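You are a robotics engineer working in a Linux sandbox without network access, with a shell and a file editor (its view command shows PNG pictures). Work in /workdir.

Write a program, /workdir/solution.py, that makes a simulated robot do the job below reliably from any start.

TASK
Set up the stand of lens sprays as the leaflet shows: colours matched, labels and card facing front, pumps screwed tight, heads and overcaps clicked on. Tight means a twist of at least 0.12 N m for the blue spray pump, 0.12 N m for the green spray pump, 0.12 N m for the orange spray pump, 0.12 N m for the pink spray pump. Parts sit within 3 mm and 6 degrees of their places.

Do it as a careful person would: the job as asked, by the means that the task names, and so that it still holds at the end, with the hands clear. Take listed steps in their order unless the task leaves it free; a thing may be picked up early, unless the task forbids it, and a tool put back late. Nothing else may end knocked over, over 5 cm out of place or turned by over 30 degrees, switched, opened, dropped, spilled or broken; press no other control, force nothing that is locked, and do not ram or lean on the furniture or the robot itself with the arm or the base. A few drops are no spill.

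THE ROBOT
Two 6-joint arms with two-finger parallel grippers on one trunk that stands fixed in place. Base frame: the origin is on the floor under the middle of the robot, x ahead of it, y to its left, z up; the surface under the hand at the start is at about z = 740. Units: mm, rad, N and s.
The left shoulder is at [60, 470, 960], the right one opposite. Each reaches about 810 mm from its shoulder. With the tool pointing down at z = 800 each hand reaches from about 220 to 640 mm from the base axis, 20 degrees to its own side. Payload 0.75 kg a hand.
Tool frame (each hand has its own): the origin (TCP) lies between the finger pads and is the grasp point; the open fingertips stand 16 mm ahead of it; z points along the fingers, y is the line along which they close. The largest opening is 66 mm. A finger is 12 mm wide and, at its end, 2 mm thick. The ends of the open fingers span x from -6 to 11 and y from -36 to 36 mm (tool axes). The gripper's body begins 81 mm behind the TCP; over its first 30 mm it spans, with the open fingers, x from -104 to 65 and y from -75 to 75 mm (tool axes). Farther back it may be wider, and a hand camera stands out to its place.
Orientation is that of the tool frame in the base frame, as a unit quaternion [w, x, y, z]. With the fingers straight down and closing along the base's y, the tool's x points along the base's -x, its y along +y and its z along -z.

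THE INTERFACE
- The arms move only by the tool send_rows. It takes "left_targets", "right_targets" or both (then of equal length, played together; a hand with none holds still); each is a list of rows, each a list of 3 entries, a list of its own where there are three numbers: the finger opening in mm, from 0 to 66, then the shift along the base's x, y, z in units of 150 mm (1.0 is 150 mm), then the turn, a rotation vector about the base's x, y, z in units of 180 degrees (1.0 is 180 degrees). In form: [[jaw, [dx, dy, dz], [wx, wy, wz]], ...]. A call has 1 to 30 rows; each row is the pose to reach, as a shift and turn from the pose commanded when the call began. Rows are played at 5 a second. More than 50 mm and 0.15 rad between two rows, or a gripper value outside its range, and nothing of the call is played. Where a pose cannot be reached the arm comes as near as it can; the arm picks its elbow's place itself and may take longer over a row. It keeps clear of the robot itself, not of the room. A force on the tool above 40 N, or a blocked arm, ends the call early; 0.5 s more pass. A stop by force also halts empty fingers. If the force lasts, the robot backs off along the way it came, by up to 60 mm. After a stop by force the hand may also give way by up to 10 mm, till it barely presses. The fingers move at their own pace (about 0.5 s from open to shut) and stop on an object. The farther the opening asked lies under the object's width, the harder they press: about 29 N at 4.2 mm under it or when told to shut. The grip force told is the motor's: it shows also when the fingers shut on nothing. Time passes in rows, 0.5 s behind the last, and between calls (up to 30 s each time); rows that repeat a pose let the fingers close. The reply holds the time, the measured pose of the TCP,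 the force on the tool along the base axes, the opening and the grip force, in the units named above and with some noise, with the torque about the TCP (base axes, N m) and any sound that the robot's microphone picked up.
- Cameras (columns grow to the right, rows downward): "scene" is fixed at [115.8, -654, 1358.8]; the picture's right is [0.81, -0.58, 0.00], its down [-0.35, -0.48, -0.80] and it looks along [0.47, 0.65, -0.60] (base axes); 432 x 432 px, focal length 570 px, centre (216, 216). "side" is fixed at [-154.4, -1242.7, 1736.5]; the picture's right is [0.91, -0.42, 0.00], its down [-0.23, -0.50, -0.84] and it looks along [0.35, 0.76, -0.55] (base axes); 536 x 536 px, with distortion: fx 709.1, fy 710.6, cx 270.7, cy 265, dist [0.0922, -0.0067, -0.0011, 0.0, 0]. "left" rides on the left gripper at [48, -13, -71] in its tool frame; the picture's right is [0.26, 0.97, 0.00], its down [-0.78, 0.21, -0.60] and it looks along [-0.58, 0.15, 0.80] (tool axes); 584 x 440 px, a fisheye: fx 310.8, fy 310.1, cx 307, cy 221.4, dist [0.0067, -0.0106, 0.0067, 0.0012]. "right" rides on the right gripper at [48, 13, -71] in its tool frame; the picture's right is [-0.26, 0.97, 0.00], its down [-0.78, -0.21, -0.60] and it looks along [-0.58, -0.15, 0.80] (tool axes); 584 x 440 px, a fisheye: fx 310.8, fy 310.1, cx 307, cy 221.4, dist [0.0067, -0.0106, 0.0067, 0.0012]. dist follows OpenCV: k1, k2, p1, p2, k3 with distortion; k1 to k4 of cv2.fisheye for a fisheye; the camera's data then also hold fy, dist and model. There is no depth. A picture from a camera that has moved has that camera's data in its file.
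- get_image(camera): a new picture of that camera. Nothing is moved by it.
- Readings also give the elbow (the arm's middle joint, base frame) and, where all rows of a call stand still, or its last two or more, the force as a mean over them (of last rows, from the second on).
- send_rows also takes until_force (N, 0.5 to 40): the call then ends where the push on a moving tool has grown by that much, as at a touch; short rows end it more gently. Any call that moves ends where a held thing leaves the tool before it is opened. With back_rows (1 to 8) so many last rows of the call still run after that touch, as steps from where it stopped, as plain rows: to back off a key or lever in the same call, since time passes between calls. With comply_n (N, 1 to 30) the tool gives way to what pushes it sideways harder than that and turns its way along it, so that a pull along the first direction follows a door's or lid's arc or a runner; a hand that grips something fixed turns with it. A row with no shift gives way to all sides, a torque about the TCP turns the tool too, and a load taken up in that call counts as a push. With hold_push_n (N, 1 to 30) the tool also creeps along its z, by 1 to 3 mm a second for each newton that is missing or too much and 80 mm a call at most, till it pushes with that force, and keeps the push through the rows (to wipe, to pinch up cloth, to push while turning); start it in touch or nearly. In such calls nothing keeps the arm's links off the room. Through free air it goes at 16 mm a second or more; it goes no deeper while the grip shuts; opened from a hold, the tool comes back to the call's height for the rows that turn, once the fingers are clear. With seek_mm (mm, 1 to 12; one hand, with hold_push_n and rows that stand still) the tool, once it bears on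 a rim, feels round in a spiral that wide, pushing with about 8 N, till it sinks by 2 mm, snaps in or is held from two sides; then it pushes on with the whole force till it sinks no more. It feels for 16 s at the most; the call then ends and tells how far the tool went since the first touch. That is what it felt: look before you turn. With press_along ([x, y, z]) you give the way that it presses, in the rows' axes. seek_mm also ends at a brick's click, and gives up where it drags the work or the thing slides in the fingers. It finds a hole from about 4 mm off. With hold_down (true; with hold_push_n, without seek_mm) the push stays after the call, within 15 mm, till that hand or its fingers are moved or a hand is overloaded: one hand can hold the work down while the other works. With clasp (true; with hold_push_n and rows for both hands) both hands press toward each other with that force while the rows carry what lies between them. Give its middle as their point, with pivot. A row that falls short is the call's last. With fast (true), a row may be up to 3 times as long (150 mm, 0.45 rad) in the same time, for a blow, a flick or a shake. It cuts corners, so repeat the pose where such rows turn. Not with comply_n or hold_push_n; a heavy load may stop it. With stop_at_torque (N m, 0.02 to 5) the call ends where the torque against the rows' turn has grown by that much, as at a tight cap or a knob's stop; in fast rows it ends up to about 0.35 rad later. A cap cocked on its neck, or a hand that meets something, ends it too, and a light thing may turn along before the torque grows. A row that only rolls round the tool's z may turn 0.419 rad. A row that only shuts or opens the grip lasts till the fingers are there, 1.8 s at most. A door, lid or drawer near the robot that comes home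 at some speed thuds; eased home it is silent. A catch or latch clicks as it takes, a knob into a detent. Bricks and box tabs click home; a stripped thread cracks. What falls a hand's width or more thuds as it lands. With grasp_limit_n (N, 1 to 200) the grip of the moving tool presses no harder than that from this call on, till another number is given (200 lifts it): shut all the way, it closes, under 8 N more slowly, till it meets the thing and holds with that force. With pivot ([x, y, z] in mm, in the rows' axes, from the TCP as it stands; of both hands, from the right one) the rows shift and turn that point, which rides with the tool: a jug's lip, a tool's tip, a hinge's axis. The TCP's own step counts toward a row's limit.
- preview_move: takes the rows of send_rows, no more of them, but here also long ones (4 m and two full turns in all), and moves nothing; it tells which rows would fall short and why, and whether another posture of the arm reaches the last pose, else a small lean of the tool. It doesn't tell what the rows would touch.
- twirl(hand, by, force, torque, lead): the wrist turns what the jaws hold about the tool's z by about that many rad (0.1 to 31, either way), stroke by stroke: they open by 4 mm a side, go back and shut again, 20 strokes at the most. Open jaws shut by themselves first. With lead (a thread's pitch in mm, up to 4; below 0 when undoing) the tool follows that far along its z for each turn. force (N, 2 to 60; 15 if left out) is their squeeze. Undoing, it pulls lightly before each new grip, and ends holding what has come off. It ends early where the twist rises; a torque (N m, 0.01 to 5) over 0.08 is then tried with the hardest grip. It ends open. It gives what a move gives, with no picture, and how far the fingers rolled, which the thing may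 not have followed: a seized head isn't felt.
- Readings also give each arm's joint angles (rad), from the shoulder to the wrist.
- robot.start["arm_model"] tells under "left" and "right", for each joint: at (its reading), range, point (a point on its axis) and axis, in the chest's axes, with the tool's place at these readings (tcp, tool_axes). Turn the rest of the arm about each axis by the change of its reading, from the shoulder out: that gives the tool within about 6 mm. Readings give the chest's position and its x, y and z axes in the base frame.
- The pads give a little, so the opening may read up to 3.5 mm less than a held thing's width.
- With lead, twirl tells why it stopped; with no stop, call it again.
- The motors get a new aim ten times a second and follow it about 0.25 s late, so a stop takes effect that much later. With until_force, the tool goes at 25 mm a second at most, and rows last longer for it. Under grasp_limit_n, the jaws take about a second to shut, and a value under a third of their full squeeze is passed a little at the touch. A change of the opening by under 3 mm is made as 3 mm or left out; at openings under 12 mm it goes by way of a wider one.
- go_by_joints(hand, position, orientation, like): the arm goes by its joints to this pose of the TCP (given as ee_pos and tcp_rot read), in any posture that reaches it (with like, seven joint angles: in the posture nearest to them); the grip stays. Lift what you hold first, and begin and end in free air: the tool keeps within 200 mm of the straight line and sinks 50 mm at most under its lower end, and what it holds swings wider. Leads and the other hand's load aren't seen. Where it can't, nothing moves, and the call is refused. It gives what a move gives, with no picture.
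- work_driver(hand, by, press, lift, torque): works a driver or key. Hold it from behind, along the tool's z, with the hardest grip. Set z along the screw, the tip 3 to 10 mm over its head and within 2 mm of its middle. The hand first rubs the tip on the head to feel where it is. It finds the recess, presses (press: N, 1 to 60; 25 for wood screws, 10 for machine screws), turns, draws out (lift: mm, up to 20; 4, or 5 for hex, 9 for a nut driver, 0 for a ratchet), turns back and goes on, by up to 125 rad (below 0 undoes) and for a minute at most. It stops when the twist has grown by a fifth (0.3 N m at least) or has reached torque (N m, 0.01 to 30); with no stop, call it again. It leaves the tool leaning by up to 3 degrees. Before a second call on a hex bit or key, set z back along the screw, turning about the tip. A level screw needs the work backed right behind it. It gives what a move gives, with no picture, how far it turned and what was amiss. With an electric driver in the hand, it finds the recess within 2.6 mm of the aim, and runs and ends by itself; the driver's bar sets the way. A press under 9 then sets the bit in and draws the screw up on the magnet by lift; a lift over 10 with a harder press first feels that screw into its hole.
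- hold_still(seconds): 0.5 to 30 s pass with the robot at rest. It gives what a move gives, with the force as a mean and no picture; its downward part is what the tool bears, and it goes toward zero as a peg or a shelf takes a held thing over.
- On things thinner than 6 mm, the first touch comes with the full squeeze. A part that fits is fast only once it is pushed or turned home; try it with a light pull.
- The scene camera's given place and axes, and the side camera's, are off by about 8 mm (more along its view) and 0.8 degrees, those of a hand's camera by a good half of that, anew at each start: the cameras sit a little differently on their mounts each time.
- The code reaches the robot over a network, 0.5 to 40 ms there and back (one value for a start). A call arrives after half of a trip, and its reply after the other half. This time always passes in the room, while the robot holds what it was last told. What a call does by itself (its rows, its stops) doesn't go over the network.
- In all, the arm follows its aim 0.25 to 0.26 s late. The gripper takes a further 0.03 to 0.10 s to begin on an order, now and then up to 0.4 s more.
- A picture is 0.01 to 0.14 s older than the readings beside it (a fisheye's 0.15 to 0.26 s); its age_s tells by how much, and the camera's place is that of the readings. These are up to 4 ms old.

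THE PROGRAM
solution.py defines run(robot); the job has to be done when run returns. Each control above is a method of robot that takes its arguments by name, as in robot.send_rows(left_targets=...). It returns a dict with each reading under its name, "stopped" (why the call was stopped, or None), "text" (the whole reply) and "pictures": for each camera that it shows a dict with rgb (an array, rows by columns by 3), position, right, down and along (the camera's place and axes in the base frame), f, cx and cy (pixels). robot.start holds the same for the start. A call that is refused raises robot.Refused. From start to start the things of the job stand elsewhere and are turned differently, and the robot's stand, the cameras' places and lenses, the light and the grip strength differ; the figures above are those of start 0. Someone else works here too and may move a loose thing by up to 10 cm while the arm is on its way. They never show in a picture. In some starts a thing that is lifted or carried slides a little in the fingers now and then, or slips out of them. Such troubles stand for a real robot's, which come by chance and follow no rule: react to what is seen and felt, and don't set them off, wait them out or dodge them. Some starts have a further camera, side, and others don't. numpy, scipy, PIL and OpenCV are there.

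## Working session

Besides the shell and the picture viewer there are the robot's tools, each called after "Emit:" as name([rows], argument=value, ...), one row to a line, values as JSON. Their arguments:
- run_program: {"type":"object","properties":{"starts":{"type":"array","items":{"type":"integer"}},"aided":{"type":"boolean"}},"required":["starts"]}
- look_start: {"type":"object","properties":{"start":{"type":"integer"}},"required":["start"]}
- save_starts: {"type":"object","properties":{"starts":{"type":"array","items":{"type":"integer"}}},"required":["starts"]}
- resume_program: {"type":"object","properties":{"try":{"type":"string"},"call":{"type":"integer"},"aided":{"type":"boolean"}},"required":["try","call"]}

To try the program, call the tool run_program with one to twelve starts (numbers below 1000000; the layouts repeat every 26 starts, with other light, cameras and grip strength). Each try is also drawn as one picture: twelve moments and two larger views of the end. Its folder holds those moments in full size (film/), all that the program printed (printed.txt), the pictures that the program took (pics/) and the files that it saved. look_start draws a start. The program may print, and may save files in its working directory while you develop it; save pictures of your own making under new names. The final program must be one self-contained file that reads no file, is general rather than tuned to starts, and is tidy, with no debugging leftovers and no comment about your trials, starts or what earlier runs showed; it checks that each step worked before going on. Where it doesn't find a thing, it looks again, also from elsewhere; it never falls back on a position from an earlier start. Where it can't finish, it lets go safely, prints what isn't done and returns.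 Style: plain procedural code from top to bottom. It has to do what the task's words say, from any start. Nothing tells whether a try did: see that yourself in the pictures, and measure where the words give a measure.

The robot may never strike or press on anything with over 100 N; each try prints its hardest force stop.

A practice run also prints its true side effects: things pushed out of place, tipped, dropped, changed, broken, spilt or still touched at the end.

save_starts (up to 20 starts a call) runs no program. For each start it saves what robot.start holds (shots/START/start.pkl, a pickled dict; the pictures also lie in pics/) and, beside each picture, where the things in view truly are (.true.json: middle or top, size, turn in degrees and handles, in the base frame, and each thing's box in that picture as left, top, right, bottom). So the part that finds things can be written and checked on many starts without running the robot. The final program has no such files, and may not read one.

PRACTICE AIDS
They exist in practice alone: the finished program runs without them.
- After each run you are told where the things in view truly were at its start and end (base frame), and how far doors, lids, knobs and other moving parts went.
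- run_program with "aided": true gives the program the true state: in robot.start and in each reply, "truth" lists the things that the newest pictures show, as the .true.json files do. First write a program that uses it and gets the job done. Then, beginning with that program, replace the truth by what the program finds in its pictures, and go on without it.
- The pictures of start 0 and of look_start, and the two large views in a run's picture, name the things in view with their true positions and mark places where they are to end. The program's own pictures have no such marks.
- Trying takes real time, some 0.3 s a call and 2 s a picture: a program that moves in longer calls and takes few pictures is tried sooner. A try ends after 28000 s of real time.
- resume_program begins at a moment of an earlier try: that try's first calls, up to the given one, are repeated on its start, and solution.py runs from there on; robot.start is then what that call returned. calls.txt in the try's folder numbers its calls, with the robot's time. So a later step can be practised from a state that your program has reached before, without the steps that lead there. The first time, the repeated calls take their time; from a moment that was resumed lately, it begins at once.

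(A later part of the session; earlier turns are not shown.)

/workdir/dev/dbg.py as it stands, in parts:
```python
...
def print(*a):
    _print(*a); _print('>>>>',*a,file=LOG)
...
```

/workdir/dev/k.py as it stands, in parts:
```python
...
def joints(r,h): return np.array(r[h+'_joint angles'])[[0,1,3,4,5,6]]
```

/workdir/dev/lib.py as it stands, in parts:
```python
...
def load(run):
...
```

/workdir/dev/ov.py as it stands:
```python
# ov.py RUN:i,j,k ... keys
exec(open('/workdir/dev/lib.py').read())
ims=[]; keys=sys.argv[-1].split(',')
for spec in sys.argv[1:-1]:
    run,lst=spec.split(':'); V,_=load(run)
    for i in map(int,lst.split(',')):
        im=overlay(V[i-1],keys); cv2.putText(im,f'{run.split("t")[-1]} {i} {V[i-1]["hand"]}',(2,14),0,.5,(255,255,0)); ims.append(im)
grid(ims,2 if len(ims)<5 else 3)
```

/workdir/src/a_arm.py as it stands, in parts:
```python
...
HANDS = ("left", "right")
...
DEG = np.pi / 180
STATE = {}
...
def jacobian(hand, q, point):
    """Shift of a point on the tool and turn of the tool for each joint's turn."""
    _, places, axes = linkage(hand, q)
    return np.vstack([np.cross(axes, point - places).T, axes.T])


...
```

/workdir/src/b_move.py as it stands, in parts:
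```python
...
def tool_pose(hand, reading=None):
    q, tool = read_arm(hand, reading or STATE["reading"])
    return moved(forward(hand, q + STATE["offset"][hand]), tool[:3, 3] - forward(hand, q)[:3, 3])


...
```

```bash
cd /workdir; cat > /tmp/b.py <<'E'
exec(open('/workdir/dev/lib.py').read())
np.set_printoptions(precision=1)
for run in ['026_start67','026_start92','026_start102']:
    M=pickle.load(open(f'/workdir/runs/{run}/marks.pkl','rb'))
    for m in M:
        if m.startswith(('held','screw')): continue
        STATE.update(M[m][1]); o=[]
        for h in HANDS:
            d=jacobian(h,joints(h),tool_pose(h)[:3,3])@STATE['bias'][h]; o+=[d[:3],d[3:]/DEG]
        print(run[-2:],m,*o)
E
python3 /tmp/b.py
```

```text
67 bottle_blue [ 0.3  1.3 -2.5] [0.1 0.3 0.3] [1.7 0.1 1.9] [ 0.1 -0.3 -0. ]
67 bottle_green [ 1.7  2.3 -2.3] [0.3 0.3 0.4] [-0.5  0.3 -1.9] [-0.1  0.3  0. ]
67 bottle_orange [ 0.3 -0.3 -1.2] [ 0.1  0.7 -0.1] [ 2.3 -1.2  1.6] [-0.   0.2 -0.1]
67 bottle_pink [ 2.1 -1.1 -0.3] [ 0.1  0.1 -0.2] [ 2.3 -2.5  1.7] [ 0.  -0.1 -0.1]
67 pump_blue [ 2.1 -0.5 -1.1] [0.  0.4 0.1] [ 1. -0. -1.] [-0.  -0.  -0.3]
67 pump_green [-0.4 -0.5  4.1] [-0.2 -0.4 -0.2] [-0.2 -2.7 -2.6] [-0.3  0.3 -0.2]
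67 pump_orange [-0.3 -0.4 -2.2] [0.1 0.4 0.2] [ 0.  -1.1  0.9] [ 0.2 -0.1 -0.3]
67 pump_pink [-1.1  1.3 -1. ] [-0.1  0.1 -0.2] [-1.  -1.6 -1.2] [ 0.   0.  -0.4]
67 head_blue [2.5 0.2 1.1] [0.2 0.2 0.2] [-0.3 -1.3  2.6] [ 0.1 -0.4 -0.1]
67 head_green [0.9 0.8 3.8] [-0.3 -0.3  0.3] [ 1.1  0.5 -4.2] [-0.2  0.2 -0.2]
67 head_orange [-0.3  1.  -0.2] [0.3 0.1 0.2] [-1.7  0.2 -1. ] [-0.  -0.1 -0. ]
67 head_pink [-1.1 -2.6 -1.6] [-0.2  0.4 -0.2] [-0.4  0.6  2.7] [ 0.2 -0.4  0. ]
67 cap_blue [-1.2  0.9 -0.1] [0.  0.1 0.3] [-0.2  0.5  0.4] [ 0.5 -0.3 -0. ]
67 cap_green [1.8 1.1 4. ] [-0.3 -0.4  0. ] [-0.4 -2.8 -2.9] [-0.   0.4  0. ]
67 cap_orange [1.7 0.6 0.5] [-0.1  0.2 -0.2] [-0.1 -1.5 -0.8] [ 0.3 -0.2 -0.2]
67 cap_pink [-0.   0.8  0.6] [-0.3  0.1  0.1] [-2.7  1.3 -1.9] [-0.  -0.2 -0.2]
67 card [-0.3 -0.   0.8] [ 0.1  0.2 -0.3] [-0.6  0.4  0.5] [ 0.3 -0.5 -0.1]
67 card_left [-0.8 -2.8  2.5] [-0.3 -0.1 -0. ] [-3.7 -3.6  4. ] [ 0.2 -0.3 -0.3]
67 card_right [1.6 0.3 1.9] [-0.1 -0.1  0.3] [-7.5 -2.1  1. ] [-0.1 -0.  -0.2]
67 card_over [-0.2 -0.6 -1.4] [-0.2  0.1 -0.1] [ 2.9  1.7 13.9] [ 1.3 -2.5 -0.3]
67 end [ 0.6 -1.1 -2.8] [0.1 0.3 0.1] [ 0.3 -0.  -1.2] [ 0.   0.6 -0.2]
92 bottle_blue [ 0.8  0.9 -2.5] [0.1 0.3 0.3] [1.3 0.2 0.6] [ 0.1 -0.2  0. ]
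92 bottle_green [ 0.3 -0.5  1.7] [ 0.  -0.1 -0. ] [ 0.4  0.6 -0.6] [ 0.2  0.2 -0.1]
92 bottle_orange [0.3 0.9 1.9] [-0.2  0.1  0.5] [ 0.8 -0.2 -2.6] [-0.   0.2  0. ]
92 bottle_pink [ 1.3 -1.5 -0.8] [ 0.   0.2 -0.3] [ 1.2 -0.   4.6] [ 0.2 -0.1 -0. ]
92 pump_blue [ 1.2  0.1 -0.3] [0.1 0.3 0.2] [ 0.6 -1.4 -2.2] [ 0.3  0.  -0.1]
92 pump_green [-1.1  0.   2. ] [-0.3 -0.1  0. ] [2.6 1.3 0.2] [ 0.1  0.4 -0.1]
92 pump_orange [-1.2 -0.8  2.2] [-0.1  0.1  0. ] [-0.1 -1.  -1.9] [ 0.1  0.4 -0.1]
92 pump_pink [-0.3  1.3 -2.1] [0.2 0.2 0.4] [ 1.6 -1.1  1.5] [ 0.1 -0.1 -0.3]
92 head_blue [-0.   0.4 -0.9] [-0.2  0.3  0.3] [ 1.5 -0.4  2.1] [-0.  -0.3 -0.3]
92 head_green [-0.3  1.3  2. ] [-0.2 -0.2  0.3] [ 2.9  0.6 -5.3] [ 0.2  0.2 -0.3]
92 head_orange [-2.5  0.1 -0.9] [-0.   0.5  0.2] [-0.7  0.1  2.8] [ 0.2 -0.4  0.1]
92 head_pink [-2.2 -0.9 -0.1] [0.3 0.3 0. ] [-1.7  0.7  1.1] [0.  0.  0.1]
92 cap_blue [ 0.6  0.6 -0.6] [0.1 0.  0.5] [-0.2  0.1  2.9] [ 0.4 -0.4 -0.1]
92 cap_green [-1.5 -1.5  3.4] [-0.1 -0.5  0.2] [ 0.1 -1.3 -1.4] [-0.1  0.2 -0.3]
92 cap_orange [ 0.  -0.8 -3. ] [-0.1  0.4  0. ] [ 0.5 -2.7  0.5] [-0.3 -0.1 -0.1]
92 cap_pink [-1.7 -0.7 -2.3] [-0.1  0.3  0.5] [ 1.9 -2.5  0.3] [-0.1 -0.3 -0.4]
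92 card [-1.2 -1.6 -0.5] [0.3 0.1 0.2] [-0.4  0.4  2.5] [ 0.6 -0.2 -0.3]
92 card_left [-0.9 -0.6 -0.1] [ 0.   0.2 -0.1] [-2.1 -2.4  0.4] [-0.3 -0.3 -0.4]
92 card_right [ 1.3  0.5 -0. ] [-0.  -0.2  0.1] [-4.2  0.1 -0.5] [-0.1 -0.  -0.2]
92 card_over [0.5 0.2 0.3] [-0.  -0.2  0.1] [-3.7  0.6 -2.3] [-0.3  0.3 -0. ]
92 end [-1.7  1.3 -3.1] [ 0.2  0.8 -0.3] [-1.7  1.1 -3.9] [0.  0.6 0. ]
02 bottle_blue [-0.8  1.5 -2.6] [0.1 0.3 0.4] [0.8 0.6 1.6] [ 0.  -0.5 -0. ]
02 bottle_green [2.2 2.  1.9] [ 0.3 -0.   0.2] [ 1.7  3.5 -1.3] [0.1 0.2 0.1]
02 bottle_orange [-0.1  0.5  1.9] [0.1 0.  0.3] [ 1.1 -0.2 -1.3] [-0.   0.3  0. ]
02 bottle_pink [ 0.2 -0.2 -0.9] [-0.2  0.4 -0.1] [ 1.3  0.4 -0.8] [ 0.  -0.2 -0. ]
02 pump_blue [-2.   0.1 -2.3] [0.1 0.3 0.3] [0.6 0.2 2.1] [ 0.1  0.  -0.3]
02 pump_green [-0.1 -1.2  3.3] [-0.4 -0.5 -0.1] [-1.1 -1.2 -1.2] [-0.1  0.2 -0.2]
02 pump_orange [ 0.  -2.4  3.5] [-0.5 -0.4 -0.4] [-0.1 -0.9 -0.3] [-0.2  0.1 -0. ]
02 pump_pink [ 0.1 -0.1 -1.3] [-0.1  0.1  0.1] [ 1.3 -0.3  3.7] [ 0.2 -0.6 -0.2]
02 head_blue [ 0.5 -0.3 -2.4] [0.  0.2 0.3] [ 1.3 -0.7  5.4] [ 0.4 -0.4 -0.1]
02 head_green [-0.9 -0.2 -1.5] [ 0.1  0.1 -0.2] [0.4 1.4 3.8] [ 0.3 -0.2  0.3]
02 head_orange [-0.4 -1.1  0. ] [-0.  -0.1 -0.1] [ 0.1 -1.1  0.2] [-0.2  0.2 -0.4]
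02 head_pink [ 2.7 -1.7 -1.4] [-0.2  0.2 -0.1] [ 0.4 -0.5  5.6] [ 0.6 -0.4  0.2]
02 cap_blue [ 2.1 -0.3 -1.1] [-0.   0.3  0.2] [ 0.4 -0.3 -2.5] [ 0.1  0.1 -0. ]
02 cap_orange [-0.1 -1.5  1.9] [-0.2 -0.4 -0.1] [-0.6  1.5 -0. ] [ 0.2  0.4 -0.1]
02 cap_pink [ 1.6  0.  -1.1] [ 0.   0.1 -0.2] [-1.7 -0.3  2.7] [-0.2 -0.2  0.1]
02 card [-0.4 -1.2 -2. ] [-0.1  0.   0.2] [-1.1  1.4  3.1] [ 0.5 -0.1 -0.1]
02 card_left [1.7 1.  5.2] [-0.5 -0.4  0.2] [-0.4 -1.2 -0.2] [-0.2  0.3 -0.1]
02 card_over [ 0.2 -0.4 -2.4] [-0.   0.2 -0.2] [-1.5 -0.5 -0.7] [ 0.2  0.1 -0. ]
02 end [ 0.4 -1.1 -0.8] [0.3 0.  0. ] [-1.1  1.7 -2.7] [-0.2  0.3  0. ]
```

```bash
cd /workdir; sed -n 2456,2466p runs/026_start67/calls.txt | cut -c1-400; python3 - <<'E'
import pickle
T=pickle.load(open('/workdir/runs/026_start67/texts.pkl','rb'))
for n in (2457,2458,2459,2460):
    print(n+1,' | '.join(l for l in T[n][1].split('\n') if l.startswith(('stops','left_ee','right_ee','right_tcp','right_elbow','right joints','left joints'))))
E
```

```text
2456 3107.7 s send_rows
2457 3111.3 s send_rows
2458 3114.8 s send_rows
2459 3116.5 s send_rows
2460 3117.8 s send_rows
2461 3122.5 s send_rows
2462 3122.5 s get_image
2463 3126.0 s send_rows
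2464 3126.0 s get_image
2465 3130.4 s send_rows
2466 3130.5 s get_image
2458 left_ee_pos: [298.1, 438.5, 1012.6] | right_ee_pos: [572.6, -196.7, 1121.8] | right_tcp_rot: [-0.323, 0.644, -0.615, -0.32] | right_elbow: [297.0, -419.1, 1147.1] | right joints allow a turn about the tool's z of: [4.189, -1.745] | stops so far: 3, the hardest at 40 N
2459 left_ee_pos: [298.1, 438.5, 1012.6] | right_ee_pos: [616.6, -170.2, 1034.2] | right_tcp_rot: [-0.326, 0.645, -0.615, -0.316] | right_elbow: [339.1, -401.0, 1064.1] | right joints allow a turn about the tool's z of: [4.189, -1.745] | stops so far: 3, the hardest at 40 N
2460 left_ee_pos: [298.1, 438.5, 1012.6] | right_ee_pos: [614.6, -124.0, 998.0] | right_tcp_rot: [-0.331, 0.652, -0.607, -0.313] | right_elbow: [340.0, -376.9, 1043.1] | right joints allow a turn about the tool's z of: [4.363, -1.745] | stops so far: 3, the hardest at 40 N
2461 left_ee_pos: [524.0, 48.8, 899.1] | right_ee_pos: [615.5, -124.8, 982.6] | right_tcp_rot: [-0.322, 0.65, -0.612, -0.314] | right_elbow: [337.8, -377.8, 1047.9] | left joints allow a turn about the tool's z of: [4.189, -1.92] | stops so far: 3, the hardest at 40 N
```

```bash
cd /workdir; python3 - <<'E'
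import pickle
T=pickle.load(open('/workdir/runs/026_start67/texts.pkl','rb')); last=None
for n in range(2305,2452):
    r=dict(l.split(': ',1) for l in T[n][1].split('\n') if ': ' in l)
    if 'right_ee_pos' in r:
        p=eval(r['right_ee_pos'])
        if last is None or max(abs(a-b) for a,b in zip(p,last))>.25 or T[n][0]!='send_rows': print(n+1,T[n][0][:4],r['clock'],p,r['right_joint angles'],r['right_wrist_force'])
        last=p
E
```

```text
2306 send 2878.3 [564.4, -168.1, 883.7] [0.71, 0.691, 0.0, 1.248, -0.66, 0.949, 1.239] [-6.5, -4.8, 3.1]
2308 send 2882.3 [543.8, -164.2, 931.7] [0.744, 0.595, 0.0, 1.251, -0.632, 1.054, 1.215] [5.7, 5.8, -2.4]
2310 send 2884.1 [524.8, -160.2, 976.3] [0.777, 0.518, 0.0, 1.23, -0.609, 1.152, 1.18] [0.6, 0.0, -4.7]
2312 send 2890.6 [301.5, -429.7, 1014.6] [0.234, -0.541, 0.0, 2.248, -0.093, 1.18, 0.213] [5.7, 0.6, 1.2]
2333 go_b 2916.0 [301.3, -429.8, 1014.6] [0.234, -0.541, 0.0, 2.248, -0.091, 1.182, 0.213] [-0.6, -0.3, -2.9]
2339 send 2931.9 [498.0, -110.7, 950.9] [0.74, 0.501, 0.0, 1.274, -0.182, 0.981, 0.342] [-7.5, -6.6, -0.8]
2341 send 2936.3 [299.8, -427.9, 1012.4] [0.234, -0.546, 0.0, 2.258, -0.08, 1.171, 0.211] [5.6, 1.5, 0.7]
2367 go_b 2968.0 [299.5, -428.0, 1012.3] [0.234, -0.546, 0.0, 2.26, -0.08, 1.173, 0.211] [-2.7, -0.9, -2.6]
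2373 send 2982.4 [499.5, -107.1, 951.3] [0.744, 0.515, 0.0, 1.25, -0.182, 0.997, 0.346] [-7.6, -7.1, 0.6]
2375 send 2986.6 [301.1, -427.6, 1014.1] [0.236, -0.555, 0.0, 2.26, -0.08, 1.159, 0.213] [6.4, 1.7, 2.9]
2401 go_b 3019.0 [301.0, -427.6, 1013.9] [0.236, -0.555, 0.0, 2.262, -0.08, 1.159, 0.215] [-1.7, -1.2, -1.6]
2407 send 3033.2 [500.3, -111.2, 953.9] [0.737, 0.504, 0.0, 1.258, -0.18, 0.995, 0.337] [-8.2, -7.7, -0.6]
2409 send 3037.6 [302.6, -427.1, 1014.3] [0.237, -0.541, 0.0, 2.25, -0.082, 1.168, 0.216] [6.2, 2.0, 2.0]
2436 send 3076.6 [551.8, 24.6, 982.5] [0.908, 0.737, 0.0, 1.044, -0.923, 0.552, 1.04] [-5.6, -7.3, 1.1]
2438 send 3081.6 [303.1, -433.0, 1013.3] [0.237, -0.539, 0.0, 2.253, -0.115, 1.171, 0.234] [6.4, 2.2, 1.4]
2442 send 3092.0 [337.6, -114.1, 1115.4] [0.581, -0.063, 0.0, 1.78, 1.018, 1.021, -1.426] [-5.2, -4.6, -3.1]
2444 send 3093.4 [370.4, -103.6, 1114.2] [0.557, 0.044, 0.0, 1.66, 1.018, 1.045, -1.449] [-6.6, -3.8, -3.6]
2446 send 3094.8 [410.0, -79.0, 1091.8] [0.557, 0.206, 0.0, 1.52, 1.028, 1.03, -1.466] [-6.4, -4.4, -1.2]
2448 send 3096.7 [414.6, -64.4, 1070.8] [0.571, 0.253, 0.0, 1.557, 1.141, 0.972, -1.578] [1.4, -1.0, 3.7]
2449 send 3097.8 [414.6, -54.1, 1059.2] [0.588, 0.283, 0.0, 1.56, 1.173, 0.944, -1.613] [1.3, 0.0, 3.0]
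2450 send 3098.8 [410.2, -55.2, 1052.8] [0.586, 0.291, 0.0, 1.567, 1.175, 0.97, -1.606] [-1.8, -0.6, 2.0]
2451 send 3099.7 [412.0, -56.7, 1050.1] [0.581, 0.293, 0.0, 1.573, 1.182, 0.969, -1.625] [1.9, 0.4, 3.8]
2452 send 3100.4 [411.9, -56.9, 1048.9] [0.581, 0.293, 0.0, 1.574, 1.18, 0.969, -1.627] [1.5, 0.7, 2.0]
```

```bash
cd /workdir; python3 - <<'E'
import pickle
T=pickle.load(open('/workdir/runs/026_start67/texts.pkl','rb')); last=None
for n in list(range(2329,2336))+list(range(2363,2369))+[0,1,2]:
    r=dict(l.split(': ',1) for l in T[n][1].split('\n') if ': ' in l)
    if 'right_ee_pos' in r: print(n+1,T[n][0][:4],r['clock'],r['right_ee_pos'],r['right_wrist_force'],r['left_ee_pos'],r['left_wrist_force'],'stopped' in T[n][1])
for n in list(range(2320,2333))+list(range(2352,2367))+list(range(2423,2436)):
    r=dict(l.split(': ',1) for l in T[n][1].split('\n') if ': ' in l)
    if 'right_ee_pos' in r: print(n+1,r['left_ee_pos'],r['left_wrist_force'],r['left_ft_torque'],r['left_grip_width'],eval(r['left_joint angles'])[3])
E
```

```text
2330 send 2912.9 [301.5, -429.8, 1014.6] [5.9, 2.7, 1.1] [675.3, 165.6, 911.2] [11.1, -6.2, -11.9] False
2331 send 2914.1 [301.5, -429.8, 1014.6] [4.9, 1.5, 0.9] [674.8, 165.4, 912.1] [14.3, -8.4, -13.9] False
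2332 send 2915.2 [301.3, -429.8, 1014.6] [-2.3, 0.1, -1.5] [674.8, 165.9, 912.5] [-11.8, 3.3, -0.7] True
2333 go_b 2916.0 [301.3, -429.8, 1014.6] [-0.6, -0.3, -2.9] [674.2, 166.2, 912.6] [-9.4, 1.5, -2.7] False
2334 send 2918.1 [301.3, -429.8, 1014.6] [-1.2, -0.3, -1.6] [677.1, 169.3, 907.3] [-0.3, 2.2, 5.9] False
2335 send 2919.0 [301.3, -429.8, 1014.6] [-1.8, -0.3, -1.9] [675.9, 170.0, 906.3] [-19.3, 5.4, 1.9] False
2336 send 2921.2 [301.3, -429.8, 1014.6] [-1.3, -0.1, -0.9] [675.2, 169.7, 906.9] [9.3, -2.8, 1.1] False
2364 send 2965.5 [299.7, -427.9, 1012.3] [5.0, 1.7, 1.6] [675.1, 170.6, 901.3] [15.2, -4.6, -8.4] False
2365 send 2966.4 [299.7, -427.9, 1012.3] [5.4, 1.7, 1.7] [674.8, 170.7, 901.3] [31.3, -7.7, -9.3] False
2366 send 2967.3 [299.5, -428.0, 1012.3] [-2.5, -0.2, -2.1] [674.8, 170.6, 901.7] [-13.8, 2.9, -2.3] True
2367 go_b 2968.0 [299.5, -428.0, 1012.3] [-2.7, -0.9, -2.6] [674.8, 170.7, 901.7] [-12.6, 4.3, 0.4] False
2368 send 2969.3 [299.5, -428.0, 1012.3] [-3.2, -1.3, -2.5] [675.0, 170.7, 901.7] [-0.1, 0.8, 3.8] False
2369 send 2970.4 [299.5, -428.0, 1012.3] [-3.0, -1.5, -3.2] [675.0, 170.6, 901.7] [-13.1, 2.7, 0.3] False
1 go_b 0.8 [374.7, -300.5, 1022.6] [0.1, 0.1, 0.3] [287.0, 3.7, 1032.7] [-4.4, 8.1, -4.8] False
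2 go_b 1.5 [374.6, -300.6, 1022.6] [-1.0, -0.6, -2.4] [286.9, 3.7, 1032.7] [-0.8, 4.1, -2.6] False
3 send 3.3 [299.9, -430.8, 1012.1] [5.1, 2.1, 3.1] [286.9, 3.7, 1032.7] [-1.8, 3.9, -2.5] False
2321 [678.4, 171.6, 905.9] [-9.6, 2.8, 1.2] [-0.09, 0.1, -0.1] 34.9 0.707
2322 [679.1, 172.0, 903.8] [0.1, 0.4, 2.2] [0.09, 0.05, -0.1] 34.9 0.71
2323 [678.1, 171.5, 901.7] [-2.9, 1.7, 2.9] [0.21, 0.28, -0.27] 7.0 0.71
2324 [676.3, 172.2, 902.2] [-14.3, 3.9, -8.0] [-0.41, 0.3, -0.26] 6.4 0.693
2325 [676.5, 171.3, 902.9] [14.0, -2.0, -2.5] [0.55, 0.61, -0.59] 6.7 0.696
2326 [677.0, 170.3, 904.5] [9.8, -0.6, -4.7] [0.55, 0.5, -0.54] 6.7 0.696
2327 [676.4, 168.6, 906.5] [5.6, -1.1, -6.4] [0.26, 0.52, -0.47] 6.7 0.695
2328 [675.9, 167.0, 909.4] [7.9, -2.6, -8.2] [0.27, 0.35, -0.34] 6.7 0.691
2329 [675.4, 165.6, 911.1] [14.5, -5.7, -9.7] [0.35, 0.54, -0.56] 6.4 0.684
2330 [675.3, 165.6, 911.2] [11.1, -6.2, -11.9] [0.22, 0.3, -0.23] 6.4 0.682
2331 [674.8, 165.4, 912.1] [14.3, -8.4, -13.9] [0.06, 0.29, -0.25] 6.4 0.679
2332 [674.8, 165.9, 912.5] [-11.8, 3.3, -0.7] [-0.03, 0.24, -0.19] 6.4 0.677
2333 [674.2, 166.2, 912.6] [-9.4, 1.5, -2.7] [-0.15, 0.17, -0.21] 6.1 0.674
2353 [678.8, 175.9, 911.1] [-7.5, 2.2, 1.7] [0.11, 0.06, -0.13] 35.2 0.56
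2354 [676.3, 172.9, 907.3] [3.3, 0.2, 1.6] [-0.09, 0.01, -0.01] 35.2 0.569
2355 [677.0, 173.1, 900.3] [-0.3, -1.3, 2.0] [0.03, 0.09, -0.14] 35.2 0.553
2356 [676.3, 173.5, 896.6] [-13.8, 3.8, 0.9] [-0.11, 0.33, -0.31] 5.4 0.559
2357 [676.2, 173.6, 896.8] [-12.7, 1.7, 1.2] [-0.14, 0.15, -0.13] 5.1 0.536
2358 [675.2, 174.4, 896.5] [8.0, -0.7, 0.3] [-0.13, 0.39, -0.38] 4.8 0.532
2359 [675.5, 174.2, 896.5] [-4.5, 1.5, -1.5] [-0.01, 0.11, -0.11] 4.8 0.527
2360 [675.6, 173.9, 896.2] [14.6, -1.3, -0.8] [0.09, 0.3, -0.32] 5.1 0.543
2361 [675.7, 173.9, 896.3] [16.8, -1.9, -4.0] [0.33, 0.25, -0.34] 5.1 0.543
2362 [675.9, 173.7, 896.3] [3.9, 0.6, -6.2] [0.16, 0.14, -0.1] 5.1 0.538
2363 [675.2, 170.9, 900.9] [22.2, -5.5, -5.6] [0.42, 0.37, -0.39] 5.1 0.539
2364 [675.1, 170.6, 901.3] [15.2, -4.6, -8.4] [0.29, 0.2, -0.25] 5.1 0.536
2365 [674.8, 170.7, 901.3] [31.3, -7.7, -9.3] [0.14, 0.38, -0.44] 5.1 0.539
2366 [674.8, 170.6, 901.7] [-13.8, 2.9, -2.3] [-0.14, 0.15, -0.12] 5.1 0.531
2367 [674.8, 170.7, 901.7] [-12.6, 4.3, 0.4] [0.01, 0.26, -0.31] 5.1 0.532
2424 [674.2, 174.0, 903.8] [-5.0, 1.5, 0.8] [-0.04, 0.09, -0.05] 35.2 0.593
2425 [674.8, 174.2, 903.0] [-10.1, 2.2, 2.0] [-0.09, 0.11, -0.08] 35.2 0.592
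2426 [675.0, 174.6, 900.7] [2.2, 0.0, 2.0] [0.16, 0.18, -0.14] 5.4 0.597
2427 [673.1, 175.0, 900.8] [-15.7, 2.5, -5.5] [-0.08, 0.1, -0.08] 4.8 0.576
2428 [672.9, 173.5, 902.6] [-2.3, -0.5, -4.2] [0.34, 0.2, -0.22] 4.8 0.578
2429 [673.4, 171.6, 905.7] [2.8, -0.1, -4.2] [0.4, 0.33, -0.4] 5.1 0.572
2430 [674.3, 171.7, 907.8] [1.6, -1.5, -5.9] [-0.05, 0.16, -0.09] 5.1 0.56
2431 [674.6, 171.8, 916.0] [22.0, -7.2, -4.4] [0.08, 0.33, -0.4] 5.4 0.576
2432 [674.4, 172.7, 919.3] [1.7, -1.6, -5.8] [0.0, 0.16, -0.11] 5.4 0.569
2433 [681.9, 186.5, 930.2] [0.0, -0.5, -5.3] [-0.07, -0.08, 0.18] 2.6 0.522
2434 [677.5, 178.3, 938.4] [13.1, -2.9, -3.1] [-0.05, 0.0, 0.04] 2.6 0.511
2435 [677.5, 178.2, 938.4] [16.9, -4.9, -2.5] [0.17, -0.02, 0.03] 1.9 0.513
2436 [677.5, 178.3, 938.4] [16.5, -2.3, -3.1] [0.18, -0.04, 0.01] 1.9 0.513
```

```bash
cd /workdir; sed -n 515,560p runs/026_start81/log.txt | cut -c1-150; cat dev/pics.py; python3 dev/ov.py 026_start81:201,202,204,205 bottle,pump,stand
```

```text
 195     desc (0.8)0.0/0.6 (1.3)0.0/-0.4 (1.1)0.0/1.2 [0.37 0.16] 0.2  
 195 STROKE 2.0 14 [0. 0. 0. 0. 0. 0. 0. 0.]
 196 rest fit stand 0.29 [-0.49  0.33 -1.3 ] 0.81
 196 rest fit green bottle 0.42 [-0.2  -0.41  0.2 ] -2.19
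 196     desc (0.8)2.8/1.7 (0.6)3.1/2.2 (0.7)0.9/2.4 [-0.72 -0.35] -1.5  
 196 STROKE 2.33 14 [0. 0. 0. 0. 0. 0. 0. 0.]
 197 rest fit stand 0.31 [ 1.11  0.06 -0.39] -0.55
 197 rest fit green bottle 0.43 [-0.2  -0.19  0.2 ] -1.26
 197     desc (1.2)0.0/-0.5 (1.0)0.0/0.2 (1.7)0.0/0.2 (0.7)1.3/0.0 (0.8)1.3/0.0 (0.6)1.3/4.7 [0.54 0.46] -3.3  
 197 STROKE 2.67 14 [0. 0. 0. 0. 0. 0. 0. 0.]
 198 rest fit stand 0.31 [ 0.03 -0.94 -0.25] -1.2
 198 rest fit green bottle 0.39 [-0.6  -0.4   0.31] -1.74
 198     desc (1.4)0.0/0.4 (1.0)0.0/-0.6 (0.9)0.0/-0.5 (0.4)2.3/1.3 (0.4)1.1/1.3 [0.08 0.08] -0.3  
 198 STROKE 3.0 14 [0.05 0.15 0.   0.05 0.03 0.07 0.03 0.17]
 199 rest fit stand 0.27 [-0.27  0.99 -0.93] 1.35
 199 rest fit green bottle 0.4 [-0.79 -0.59  0.38] -1.72
 199     desc (0.6)3.4/2.8 (1.0)0.0/0.5 (1.2)0.0/-0.0 (1.0)0.0/-0.4 [-0.13 -0.39] 0.6  
 199 STROKE 3.12 14 [0.23 0.3  0.15]
 200 rest fit stand 0.28 [ 1.33 -1.42 -0.03] -1.5
 200 rest fit green bottle 0.38 [-0.08 -0.2   0.18] -1.97
 200     desc (3.3)0.0/-0.4 (3.3)0.0/0.1 (0.8)0.0/-0.2 (1.4)0.0/0.9 (1.1)0.0/1.0 (1.4)0.0/-1.4 (0.8)0.0/-1.2 (0.8)3.2/-0.2 (1.8)3.5/2.5 (1.0)1.0/3.5 [
 200 STROKE 3.25 20 [0.28 0.37 0.17]
 202 rest fit stand 0.17 [ 0.45 -0.69 -0.33] -0.54
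 202 rest fit green bottle 0.15 [-0.2  -0.01 -0.01] 0.98
 202 rest fit green pump 0.16 [-0.33 -0.2   0.41] 0.0
 202 rest fit stand 0.17 [ 0.05 -0.02 -0.38] -0.04
 202 rest fit green bottle 0.15 [-0.2  -0.02  0.03] 1.11
 202 rest fit green pump 0.16 [-0.55 -0.36  0.67] -0.0
>>>> green pump: the green pump is not seen in its place
 202 TROUBLE fit_pump 974
 203 rest fit stand 0.46 [5.92 0.8  0.15] -3.35
 203 rest fit stand 0.0 [0. 0. 0.] 0.0
 203 rest fit green bottle 0.0 [0. 0. 0.] 0.0
 203 rest fit green pump 0.0 [0. 0. 0.] 0.0
 203 rest fit stand 0.0 [0. 0. 0.] 0.0
 203 rest fit green bottle 0.0 [0. 0. 0.] 0.0
 203 rest fit green pump 0.0 [0. 0. 0.] 0.0
 203 rest fit stand 0.0 [0. 0. 0.] 0.0
 203 rest fit green bottle 0.0 [0. 0. 0.] 0.0
 203 rest fit green pump 0.0 [0. 0. 0.] 0.0
>>>> green pump: the green pump is not found
 214 TROUBLE fit_pump 1014
 215 rest fit stand 0.46 [ 0.35 -1.43 -0.84] -0.5
 215 rest fit stand 0.0 [0. 0. 0.] 0.0
 215 rest fit green bottle 0.0 [0. 0. 0.] 0.0
 215 rest fit green pump 0.0 [0. 0. 0.] 0.0
# pics.py kind colour half  RUN:i,j,k RUN:...   [-e]
exec(open('/workdir/dev/lib.py').read())
a=[x for x in sys.argv[1:] if not x.startswith('-')]; ims=[]
for spec in a:
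    run,kind,col,half,lst=spec.split(':'); V,_=load(run)
    for i in map(int,lst.split(',')):
        v=V[i-1]; STATE['things']=v['things']; t=v['things'][kind,col or None]
        c=apply(place_of(t,v),SHAPES[kind][0]['middle']); s=v['focal'][0]/norm(c-v['eye'][:3,3]); pts=[]
        if '-e' in sys.argv:
            for o in v['things'].values():
                if o['colour']==(col or None):
                    for p in SHAPES[o['kind']]: pts.append((outline(v,o,p,place_of(o,v))[1],(255,255,255) if o is t else (0,255,255)))
        ims.append(crop(v,project(v,c),float(half)*s,300,pts,.75,f'{run.split("t")[-1]} {i}'))
grid(ims,4)
```

View /tmp/m.png

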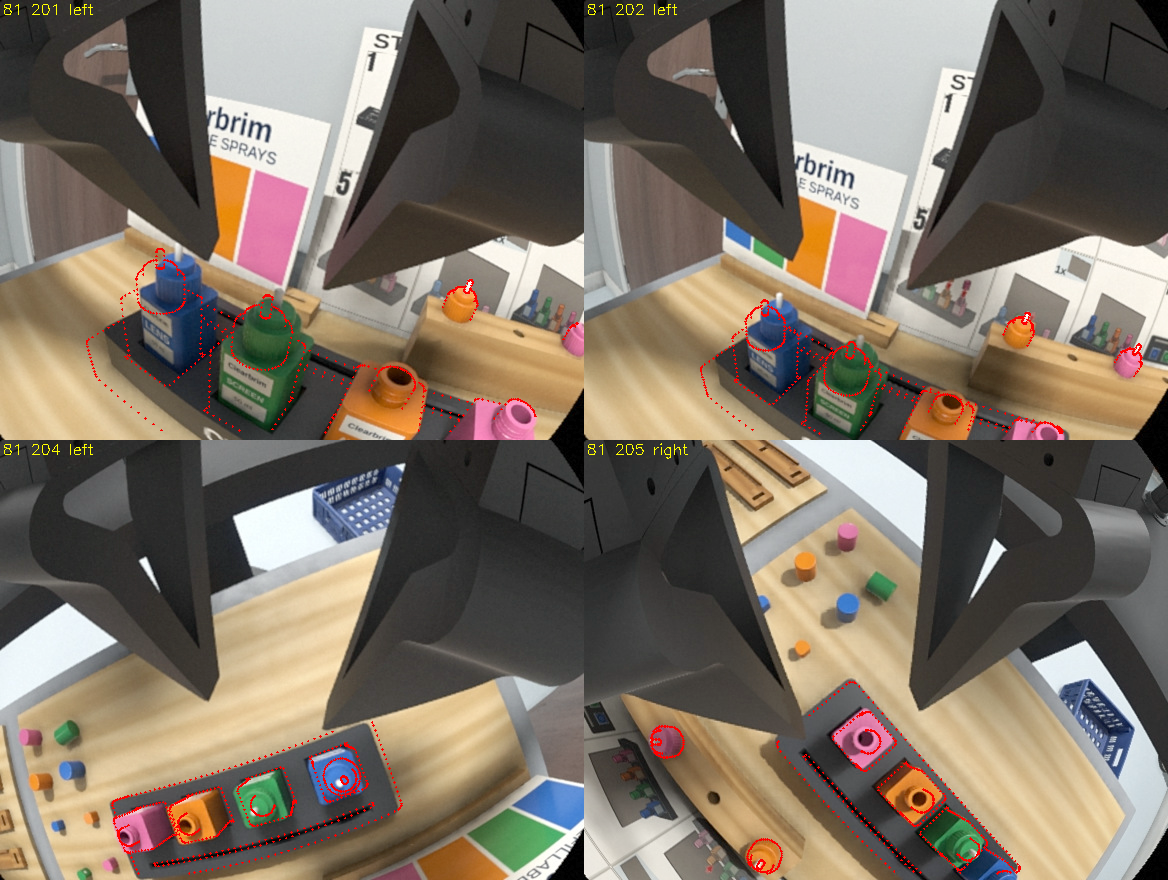

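```bash
cd /workdir; sed -n '/MARK head_green/,/TROUBLE click_on 1927/p' runs/026_start102/log.txt | head -190 | grep -v "rest fit stand\|rest fit green bottle\|  lift \|rest fit green pump" | cut -c1-150 | head -100
```

```text
 277 MARK head_green 1665
 277 PLAN green head ([('right', (10.0), [([-29.0, 65.0], '', 0.7), ([-0.0, 65.0], '', 0.7)]), ('left', (10.0), [([-0.0, 55.0], '', 0.7), ([-31.0, 55.
 278 rest fit green head 0.75 [2.06 0.37 0.08] -0.7
 279 rest fit green head 0.76 [-0.39  0.03 -0.32] 0.3
 280 rest fit green head 0.73 [-0.2   0.25  0.41] 0.44
 280     desc (2.3)4.0/6.3 (2.4)0.0/0.2 (1.3)0.0/0.0 (1.0)0.0/-0.1 (1.2)0.0/-0.1 (1.6)0.0/-0.3 (1.2)0.0/1.3 [-1.14  0.62] -0.6  
 280 width 12.4 24.9
 281 held fit green head [0.66] [-1.02  0.25  0.69] [-0.63 -0.51 -0.07]
 282 held fit green head [0.63] [-0.09 -0.   -0.02] [-1.28 -1.24 -1.59]
 282     desc (4.5)0.0/-0.3 (1.0)3.0/1.1 (1.4)3.0/3.0 (1.4)3.0/1.9 (0.6)3.0/-0.0 (0.9)3.0/0.0 [2.16 1.27] -1.3 STOP 
 283 rest fit green head 0.71 [-1.52 -0.23 -1.35] -1.34
 283 PLAN green head ([('left', (10.0), [([-1.0, 55.0], '', 0.7), ([-31.0, 55.0], '', 0.0)])], 0)
 284 rest fit green head 0.85 [-0.02 -1.17 -0.31] -1.28
 285 rest fit green head 0.76 [-0.77  0.01  0.  ] 0.72
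 286 rest fit green head 0.76 [-0.21  0.07  0.24] 0.14
 286     desc (1.1)2.3/1.9 (0.6)2.4/1.5 (0.8)0.9/0.7 (1.9)0.0/0.6 (1.3)0.0/1.3 [0.92 2.34] -1.7  
 286 width 12.4 24.7
 287 held fit green head [0.72] [-1.07  0.06  0.68] [-0.54 -1.29 -0.46]
 287 MARK held_green_head 1721
 288 held fit green head [0.79] [0.06 0.07 0.46] [-0.35 -0.43 -0.19]
 289 WATCHED True
 290 held fit green head [0.75] [-0.24  0.    0.6 ] [-0.58 -0.19 -0.39]
 291   side 0.25 [-0.75  1.19  1.13] angle 75.63 error [0. 0. 0.]
 291     desc (2.5)4.0/3.5 (1.1)4.0/1.9 (2.8)4.0/4.0 (0.6)2.6/0.5 (1.8)2.1/3.9 (1.8)0.0/-0.9 (0.9)0.0/-0.0 (0.9)0.0/-0.1 (0.9)0.0/0.2 (1.7)0.0/1.7 (1.
 292 held fit green head [0.78] [ 0.06  0.38 -0.56] [0.79 0.22 1.32]
 293   side 0.23 [-0.98  0.29 -0.32] angle 73.93 error [0. 0. 0.]
 293   MISS green head [0.07 0.56] 8.84 [ 0.38  0.63 -1.11]
 293     desc (0.6)0.0/-0.5 (2.7)0.0/2.1 (1.0)0.0/0.0 (1.2)0.0/-0.4 (0.4)2.3/-0.9 (1.0)0.0/0.1 (0.8)0.0/0.9 (1.1)0.0/0.0 (1.1)2.3/0.8 (1.3)2.3/1.3 (0.
 294 held fit green head [0.66] [-0.17  0.05  0.26] [-0.61 -0.3  -0.49]
 295   side 0.16 [-1.22  0.61  0.01] angle 72.56 error [0. 0. 0.]
 295   DOWN green head [ 0.09 -0.9   5.55] [-7.7, 7.4, 5.2]
 295    press [-0.21 -0.19 -0.11] [-2.35, 2.02, 10.93]
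 295    press [-0.03 -0.29 -0.21] [-2.79, 1.75, 14.87]
 295    press [ 0.3  -0.38 -0.3 ] [-1.21, 0.94, 17.46]
 295    press [ 0.02 -0.15 -0.7 ] [-3.36, 2.81, 20.87]
 295    press [-0.33 -0.16 -1.12] [0.38, -1.19, 23.97]
 295    press [ -5.03   4.49 -15.03] [-0.77, -0.48, 22.97]
 296 held fit green head [0.13 0.14 0.13 0.18 0.1  0.13 0.06 0.11 0.18 0.17 0.2 ] [0.91 0.06 0.5 ] [ 0.65 -0.3   0.98]
>>>> green head: the green head is not seen in the hand
 296 TROUBLE click_on 1765
 297 ALONG [0.24 0.28] [ 1.3  -1.   11.13]
 298 MARK held_green_head 1775
 299 held fit green head [0.15 0.17 0.16 0.13 0.11 0.13 0.06 0.1  0.1  0.11 0.19] [-0.65  0.07  0.05] [ 0.24 -1.1   0.6 ]
 300 WATCHED True
 301 held fit green head [0.16 0.18 0.14 0.14 0.15 0.09 0.05 0.17 0.1  0.15 0.23] [-0.71 -0.19  0.  ] [-1.01 -0.07 -1.46]
>>>> green head: the green head is not seen in the hand
 301 TROUBLE click_on 1782
 302 held fit green head [0.12 0.13 0.1  0.1  0.1  0.07 0.03 0.08 0.16 0.1  0.19] [-0.05 -0.04  0.2 ] [-0.3  -0.47 -0.38]
 302     desc (0.8)3.0/2.8 (1.0)3.0/3.1 (1.4)3.0/4.8 (2.0)3.0/3.5 (3.3)1.0/0.9 [-1.79  3.46] -5.9  
 303 rest fit green head 0.1 [2.42 2.33 0.54] -2.28
 305 inspect green head [364.92   8.25 759.17] [-0.29  0.96  0.  ] 1.0 None ((2.3313797159204745), (1.0213776728401336))
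 306 inspect green head [364.67   7.41 759.59] [-0.4   0.92  0.  ] 1.0 [-0.97 -0.24  0.  ] ((2.105934920618747), (1.2767507678434118))
 307 inspect green head [366.46   4.85 757.52] [-0.88  0.47 -0.  ] 1.0 [ 0.85  0.53 -0.  ] ((0.0), (0.0))
 308 inspect green head [368.85   8.97 758.28] [ 0.23  0.97 -0.  ] 1.0 None ((2.425394113123697), (0.25963291756451684))
 308 rest fit green head 0.23 [ 0.23 -0.54 -1.6 ] 0.64
 308 PLAN green head ([('right', (10.0), [([122.0, 55.0], '', 0.7), ([44.0, 55.0], '', 0.6)])], 0)
 309 rest fit green head 0.29 [-3.47 -1.3  -0.26] 0.58
 310 rest fit green head 0.29 [-0.68  0.85 -1.07] 2.62
 311 rest fit green head 0.27 [-0.73  0.66 -0.35] 1.09
 311     desc (2.6)2.1/1.0 (0.2)3.1/1.6 (1.0)0.0/0.1 (0.6)1.4/0.0 (0.6)1.4/-0.0 (0.6)1.4/0.0 (0.6)1.4/0.0 [-0.04  0.73] 1.4 STOP 
 311 width 12.7 24.7
 312 held fit green head [0.25 0.28 0.3  0.3  0.19 0.29 0.22 0.31 0.28 0.28 0.25] [-2.43 -0.25 -1.23] [-0.16  1.03 -0.18]
 312 MARK held_green_head 1829
 313 held fit green head [0.25 0.25 0.21 0.2  0.18 0.2  0.14 0.33 0.25 0.17 0.23] [ 0.84 -0.47 -1.34] [-2.51 -1.46 -3.88]
 314 WATCHED True
 315 held fit green head [0.25 0.26 0.18 0.17 0.16 0.2  0.15 0.31 0.25 0.26 0.26] [-0.4  -0.08 -0.07] [-0.66  0.34 -1.  ]
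 316   side 0.06 [1.   0.35 1.61] angle 79.38 error [0. 0. 0.]
 316     desc (1.7)4.0/-1.5 (2.5)4.0/8.9 (1.0)4.0/0.8 (1.6)4.0/7.1 (1.4)2.8/-0.1 (1.4)2.9/4.0 (0.5)0.0/2.1 (0.5)0.0/-1.0 (0.6)0.0/-0.1 [0.27 0.02] 8.3
 317 held fit green head [0.28 0.29 0.2  0.17 0.17 0.18 0.16 0.22 0.29 0.29 0.28] [ 1.04 -0.08 -0.98] [-0.66 -0.12 -1.4 ]
 318   side 0.19 [2.14 0.88 1.54] angle 75.72 error [0. 0. 0.]
 318   MISS green head [-1.32 -0.64] 8.94 [-0.74  0.18  1.48]
 318     desc (1.5)0.0/-1.2 (1.5)0.0/-0.3 (1.3)1.5/1.7 (0.9)0.0/0.3 (0.2)2.3/1.2 (0.1)2.3/-0.2 (1.3)0.0/2.2 (0.5)2.3/0.2 [-0.39 -0.68] 5.0 STOP 
 319 held fit green head [0.24 0.23 0.16 0.15 0.25 0.15 0.12 0.21 0.23 0.24 0.25] [-0.39  0.22  0.02] [0.76 0.21 0.98]
 320   side 0.16 [ 0.91 -0.03  1.8 ] angle 73.73 error [0. 0. 0.]
 320   DOWN green head [ 0.45 -0.66  5.02] [-8.0, -10.0, 2.6]
 320    press [0.48 1.64 0.22] [2.39, 2.76, 8.83]
 320    press [0.63 1.84 0.13] [3.76, 4.89, 14.69]
 320    press [ 0.63  0.82 -0.27] [-3.45, -3.83, 15.54]
 320    press [ 0.62  0.83 -0.28] [2.35, 2.94, 20.18]
 320    press [ 0.67  0.81 -0.46] [1.54, 1.47, 22.02]
 320    press [-1.86 -1.71 -9.51] [-2.9, -4.15, 21.49]
 320    press [-1.72 -1.49 -9.7 ] [2.09, 2.37, 26.49]
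 321 held fit green head [0.08 0.12 0.18 0.07 0.19 0.07 0.12 0.04 0.19 0.16 0.17] [0.87 0.17 0.75] [ 0.71 -0.47  0.92]
>>>> green head: the green head is not seen in the hand
 321 TROUBLE click_on 1867
 322 ALONG [0.15 0.47] [-1.59 -0.24 10.17]
 323 MARK held_green_head 1878
 324 held fit green head [0.1  0.24 0.14 0.15 0.03 0.07 0.06 0.04 0.23 0.16 0.21] [-1.67 -0.29 -6.48] [-0.16 -2.29 -0.21]
 325 WATCHED True
 326 held fit green head [0.19 0.21 0.16 0.2  0.16 0.19 0.15 0.19 0.22 0.17 0.29] [ 0.34 -0.29 -0.5 ] [0.31 0.69 0.53]
 327   side 0.18 [-0.2  -1.4   2.17] angle 45.8 error [0. 0. 0.]
 327     desc (2.0)4.0/2.2 (0.3)4.0/1.0 (1.6)4.0/6.5 (0.4)1.9/1.2 [0.37 0.02] 11.0  
 328 held fit green head [0.22 0.23 0.2  0.2  0.15 0.14 0.12 0.11 0.19 0.24 0.16] [0.09 0.14 0.06] [ 0.4  -1.35  0.2 ]
 329   side 0.12 [0.17 0.19 1.87] angle 43.09 error [0. 0. 0.]
 329   MISS green head [-0.44 -1.06] 11.94 [-0.1  -0.37 -0.56]
 329     desc (0.5)2.3/1.7 (1.2)0.0/0.8 (1.1)0.0/1.2 (1.2)0.0/1.6 (0.6)0.0/0.0 (0.6)0.0/-0.8 (1.5)0.0/0.5 (1.1)0.0/-1.6 (1.1)2.3/1.0 (0.3)2.3/2.8 (1.2
 330 held fit green head [0.21 0.21 0.2  0.17 0.11 0.17 0.13 0.15 0.19 0.2  0.14] [ 0.37 -0.16 -0.53] [-0.45  0.32 -0.68]
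```

```bash
cd /workdir; python3 dev/pics.py -e 026_start102:head:green:22:292,293,294,295,296,303,310,319 026_start85:head:blue:22:287,288,289,306
```

```text
(no output)
```

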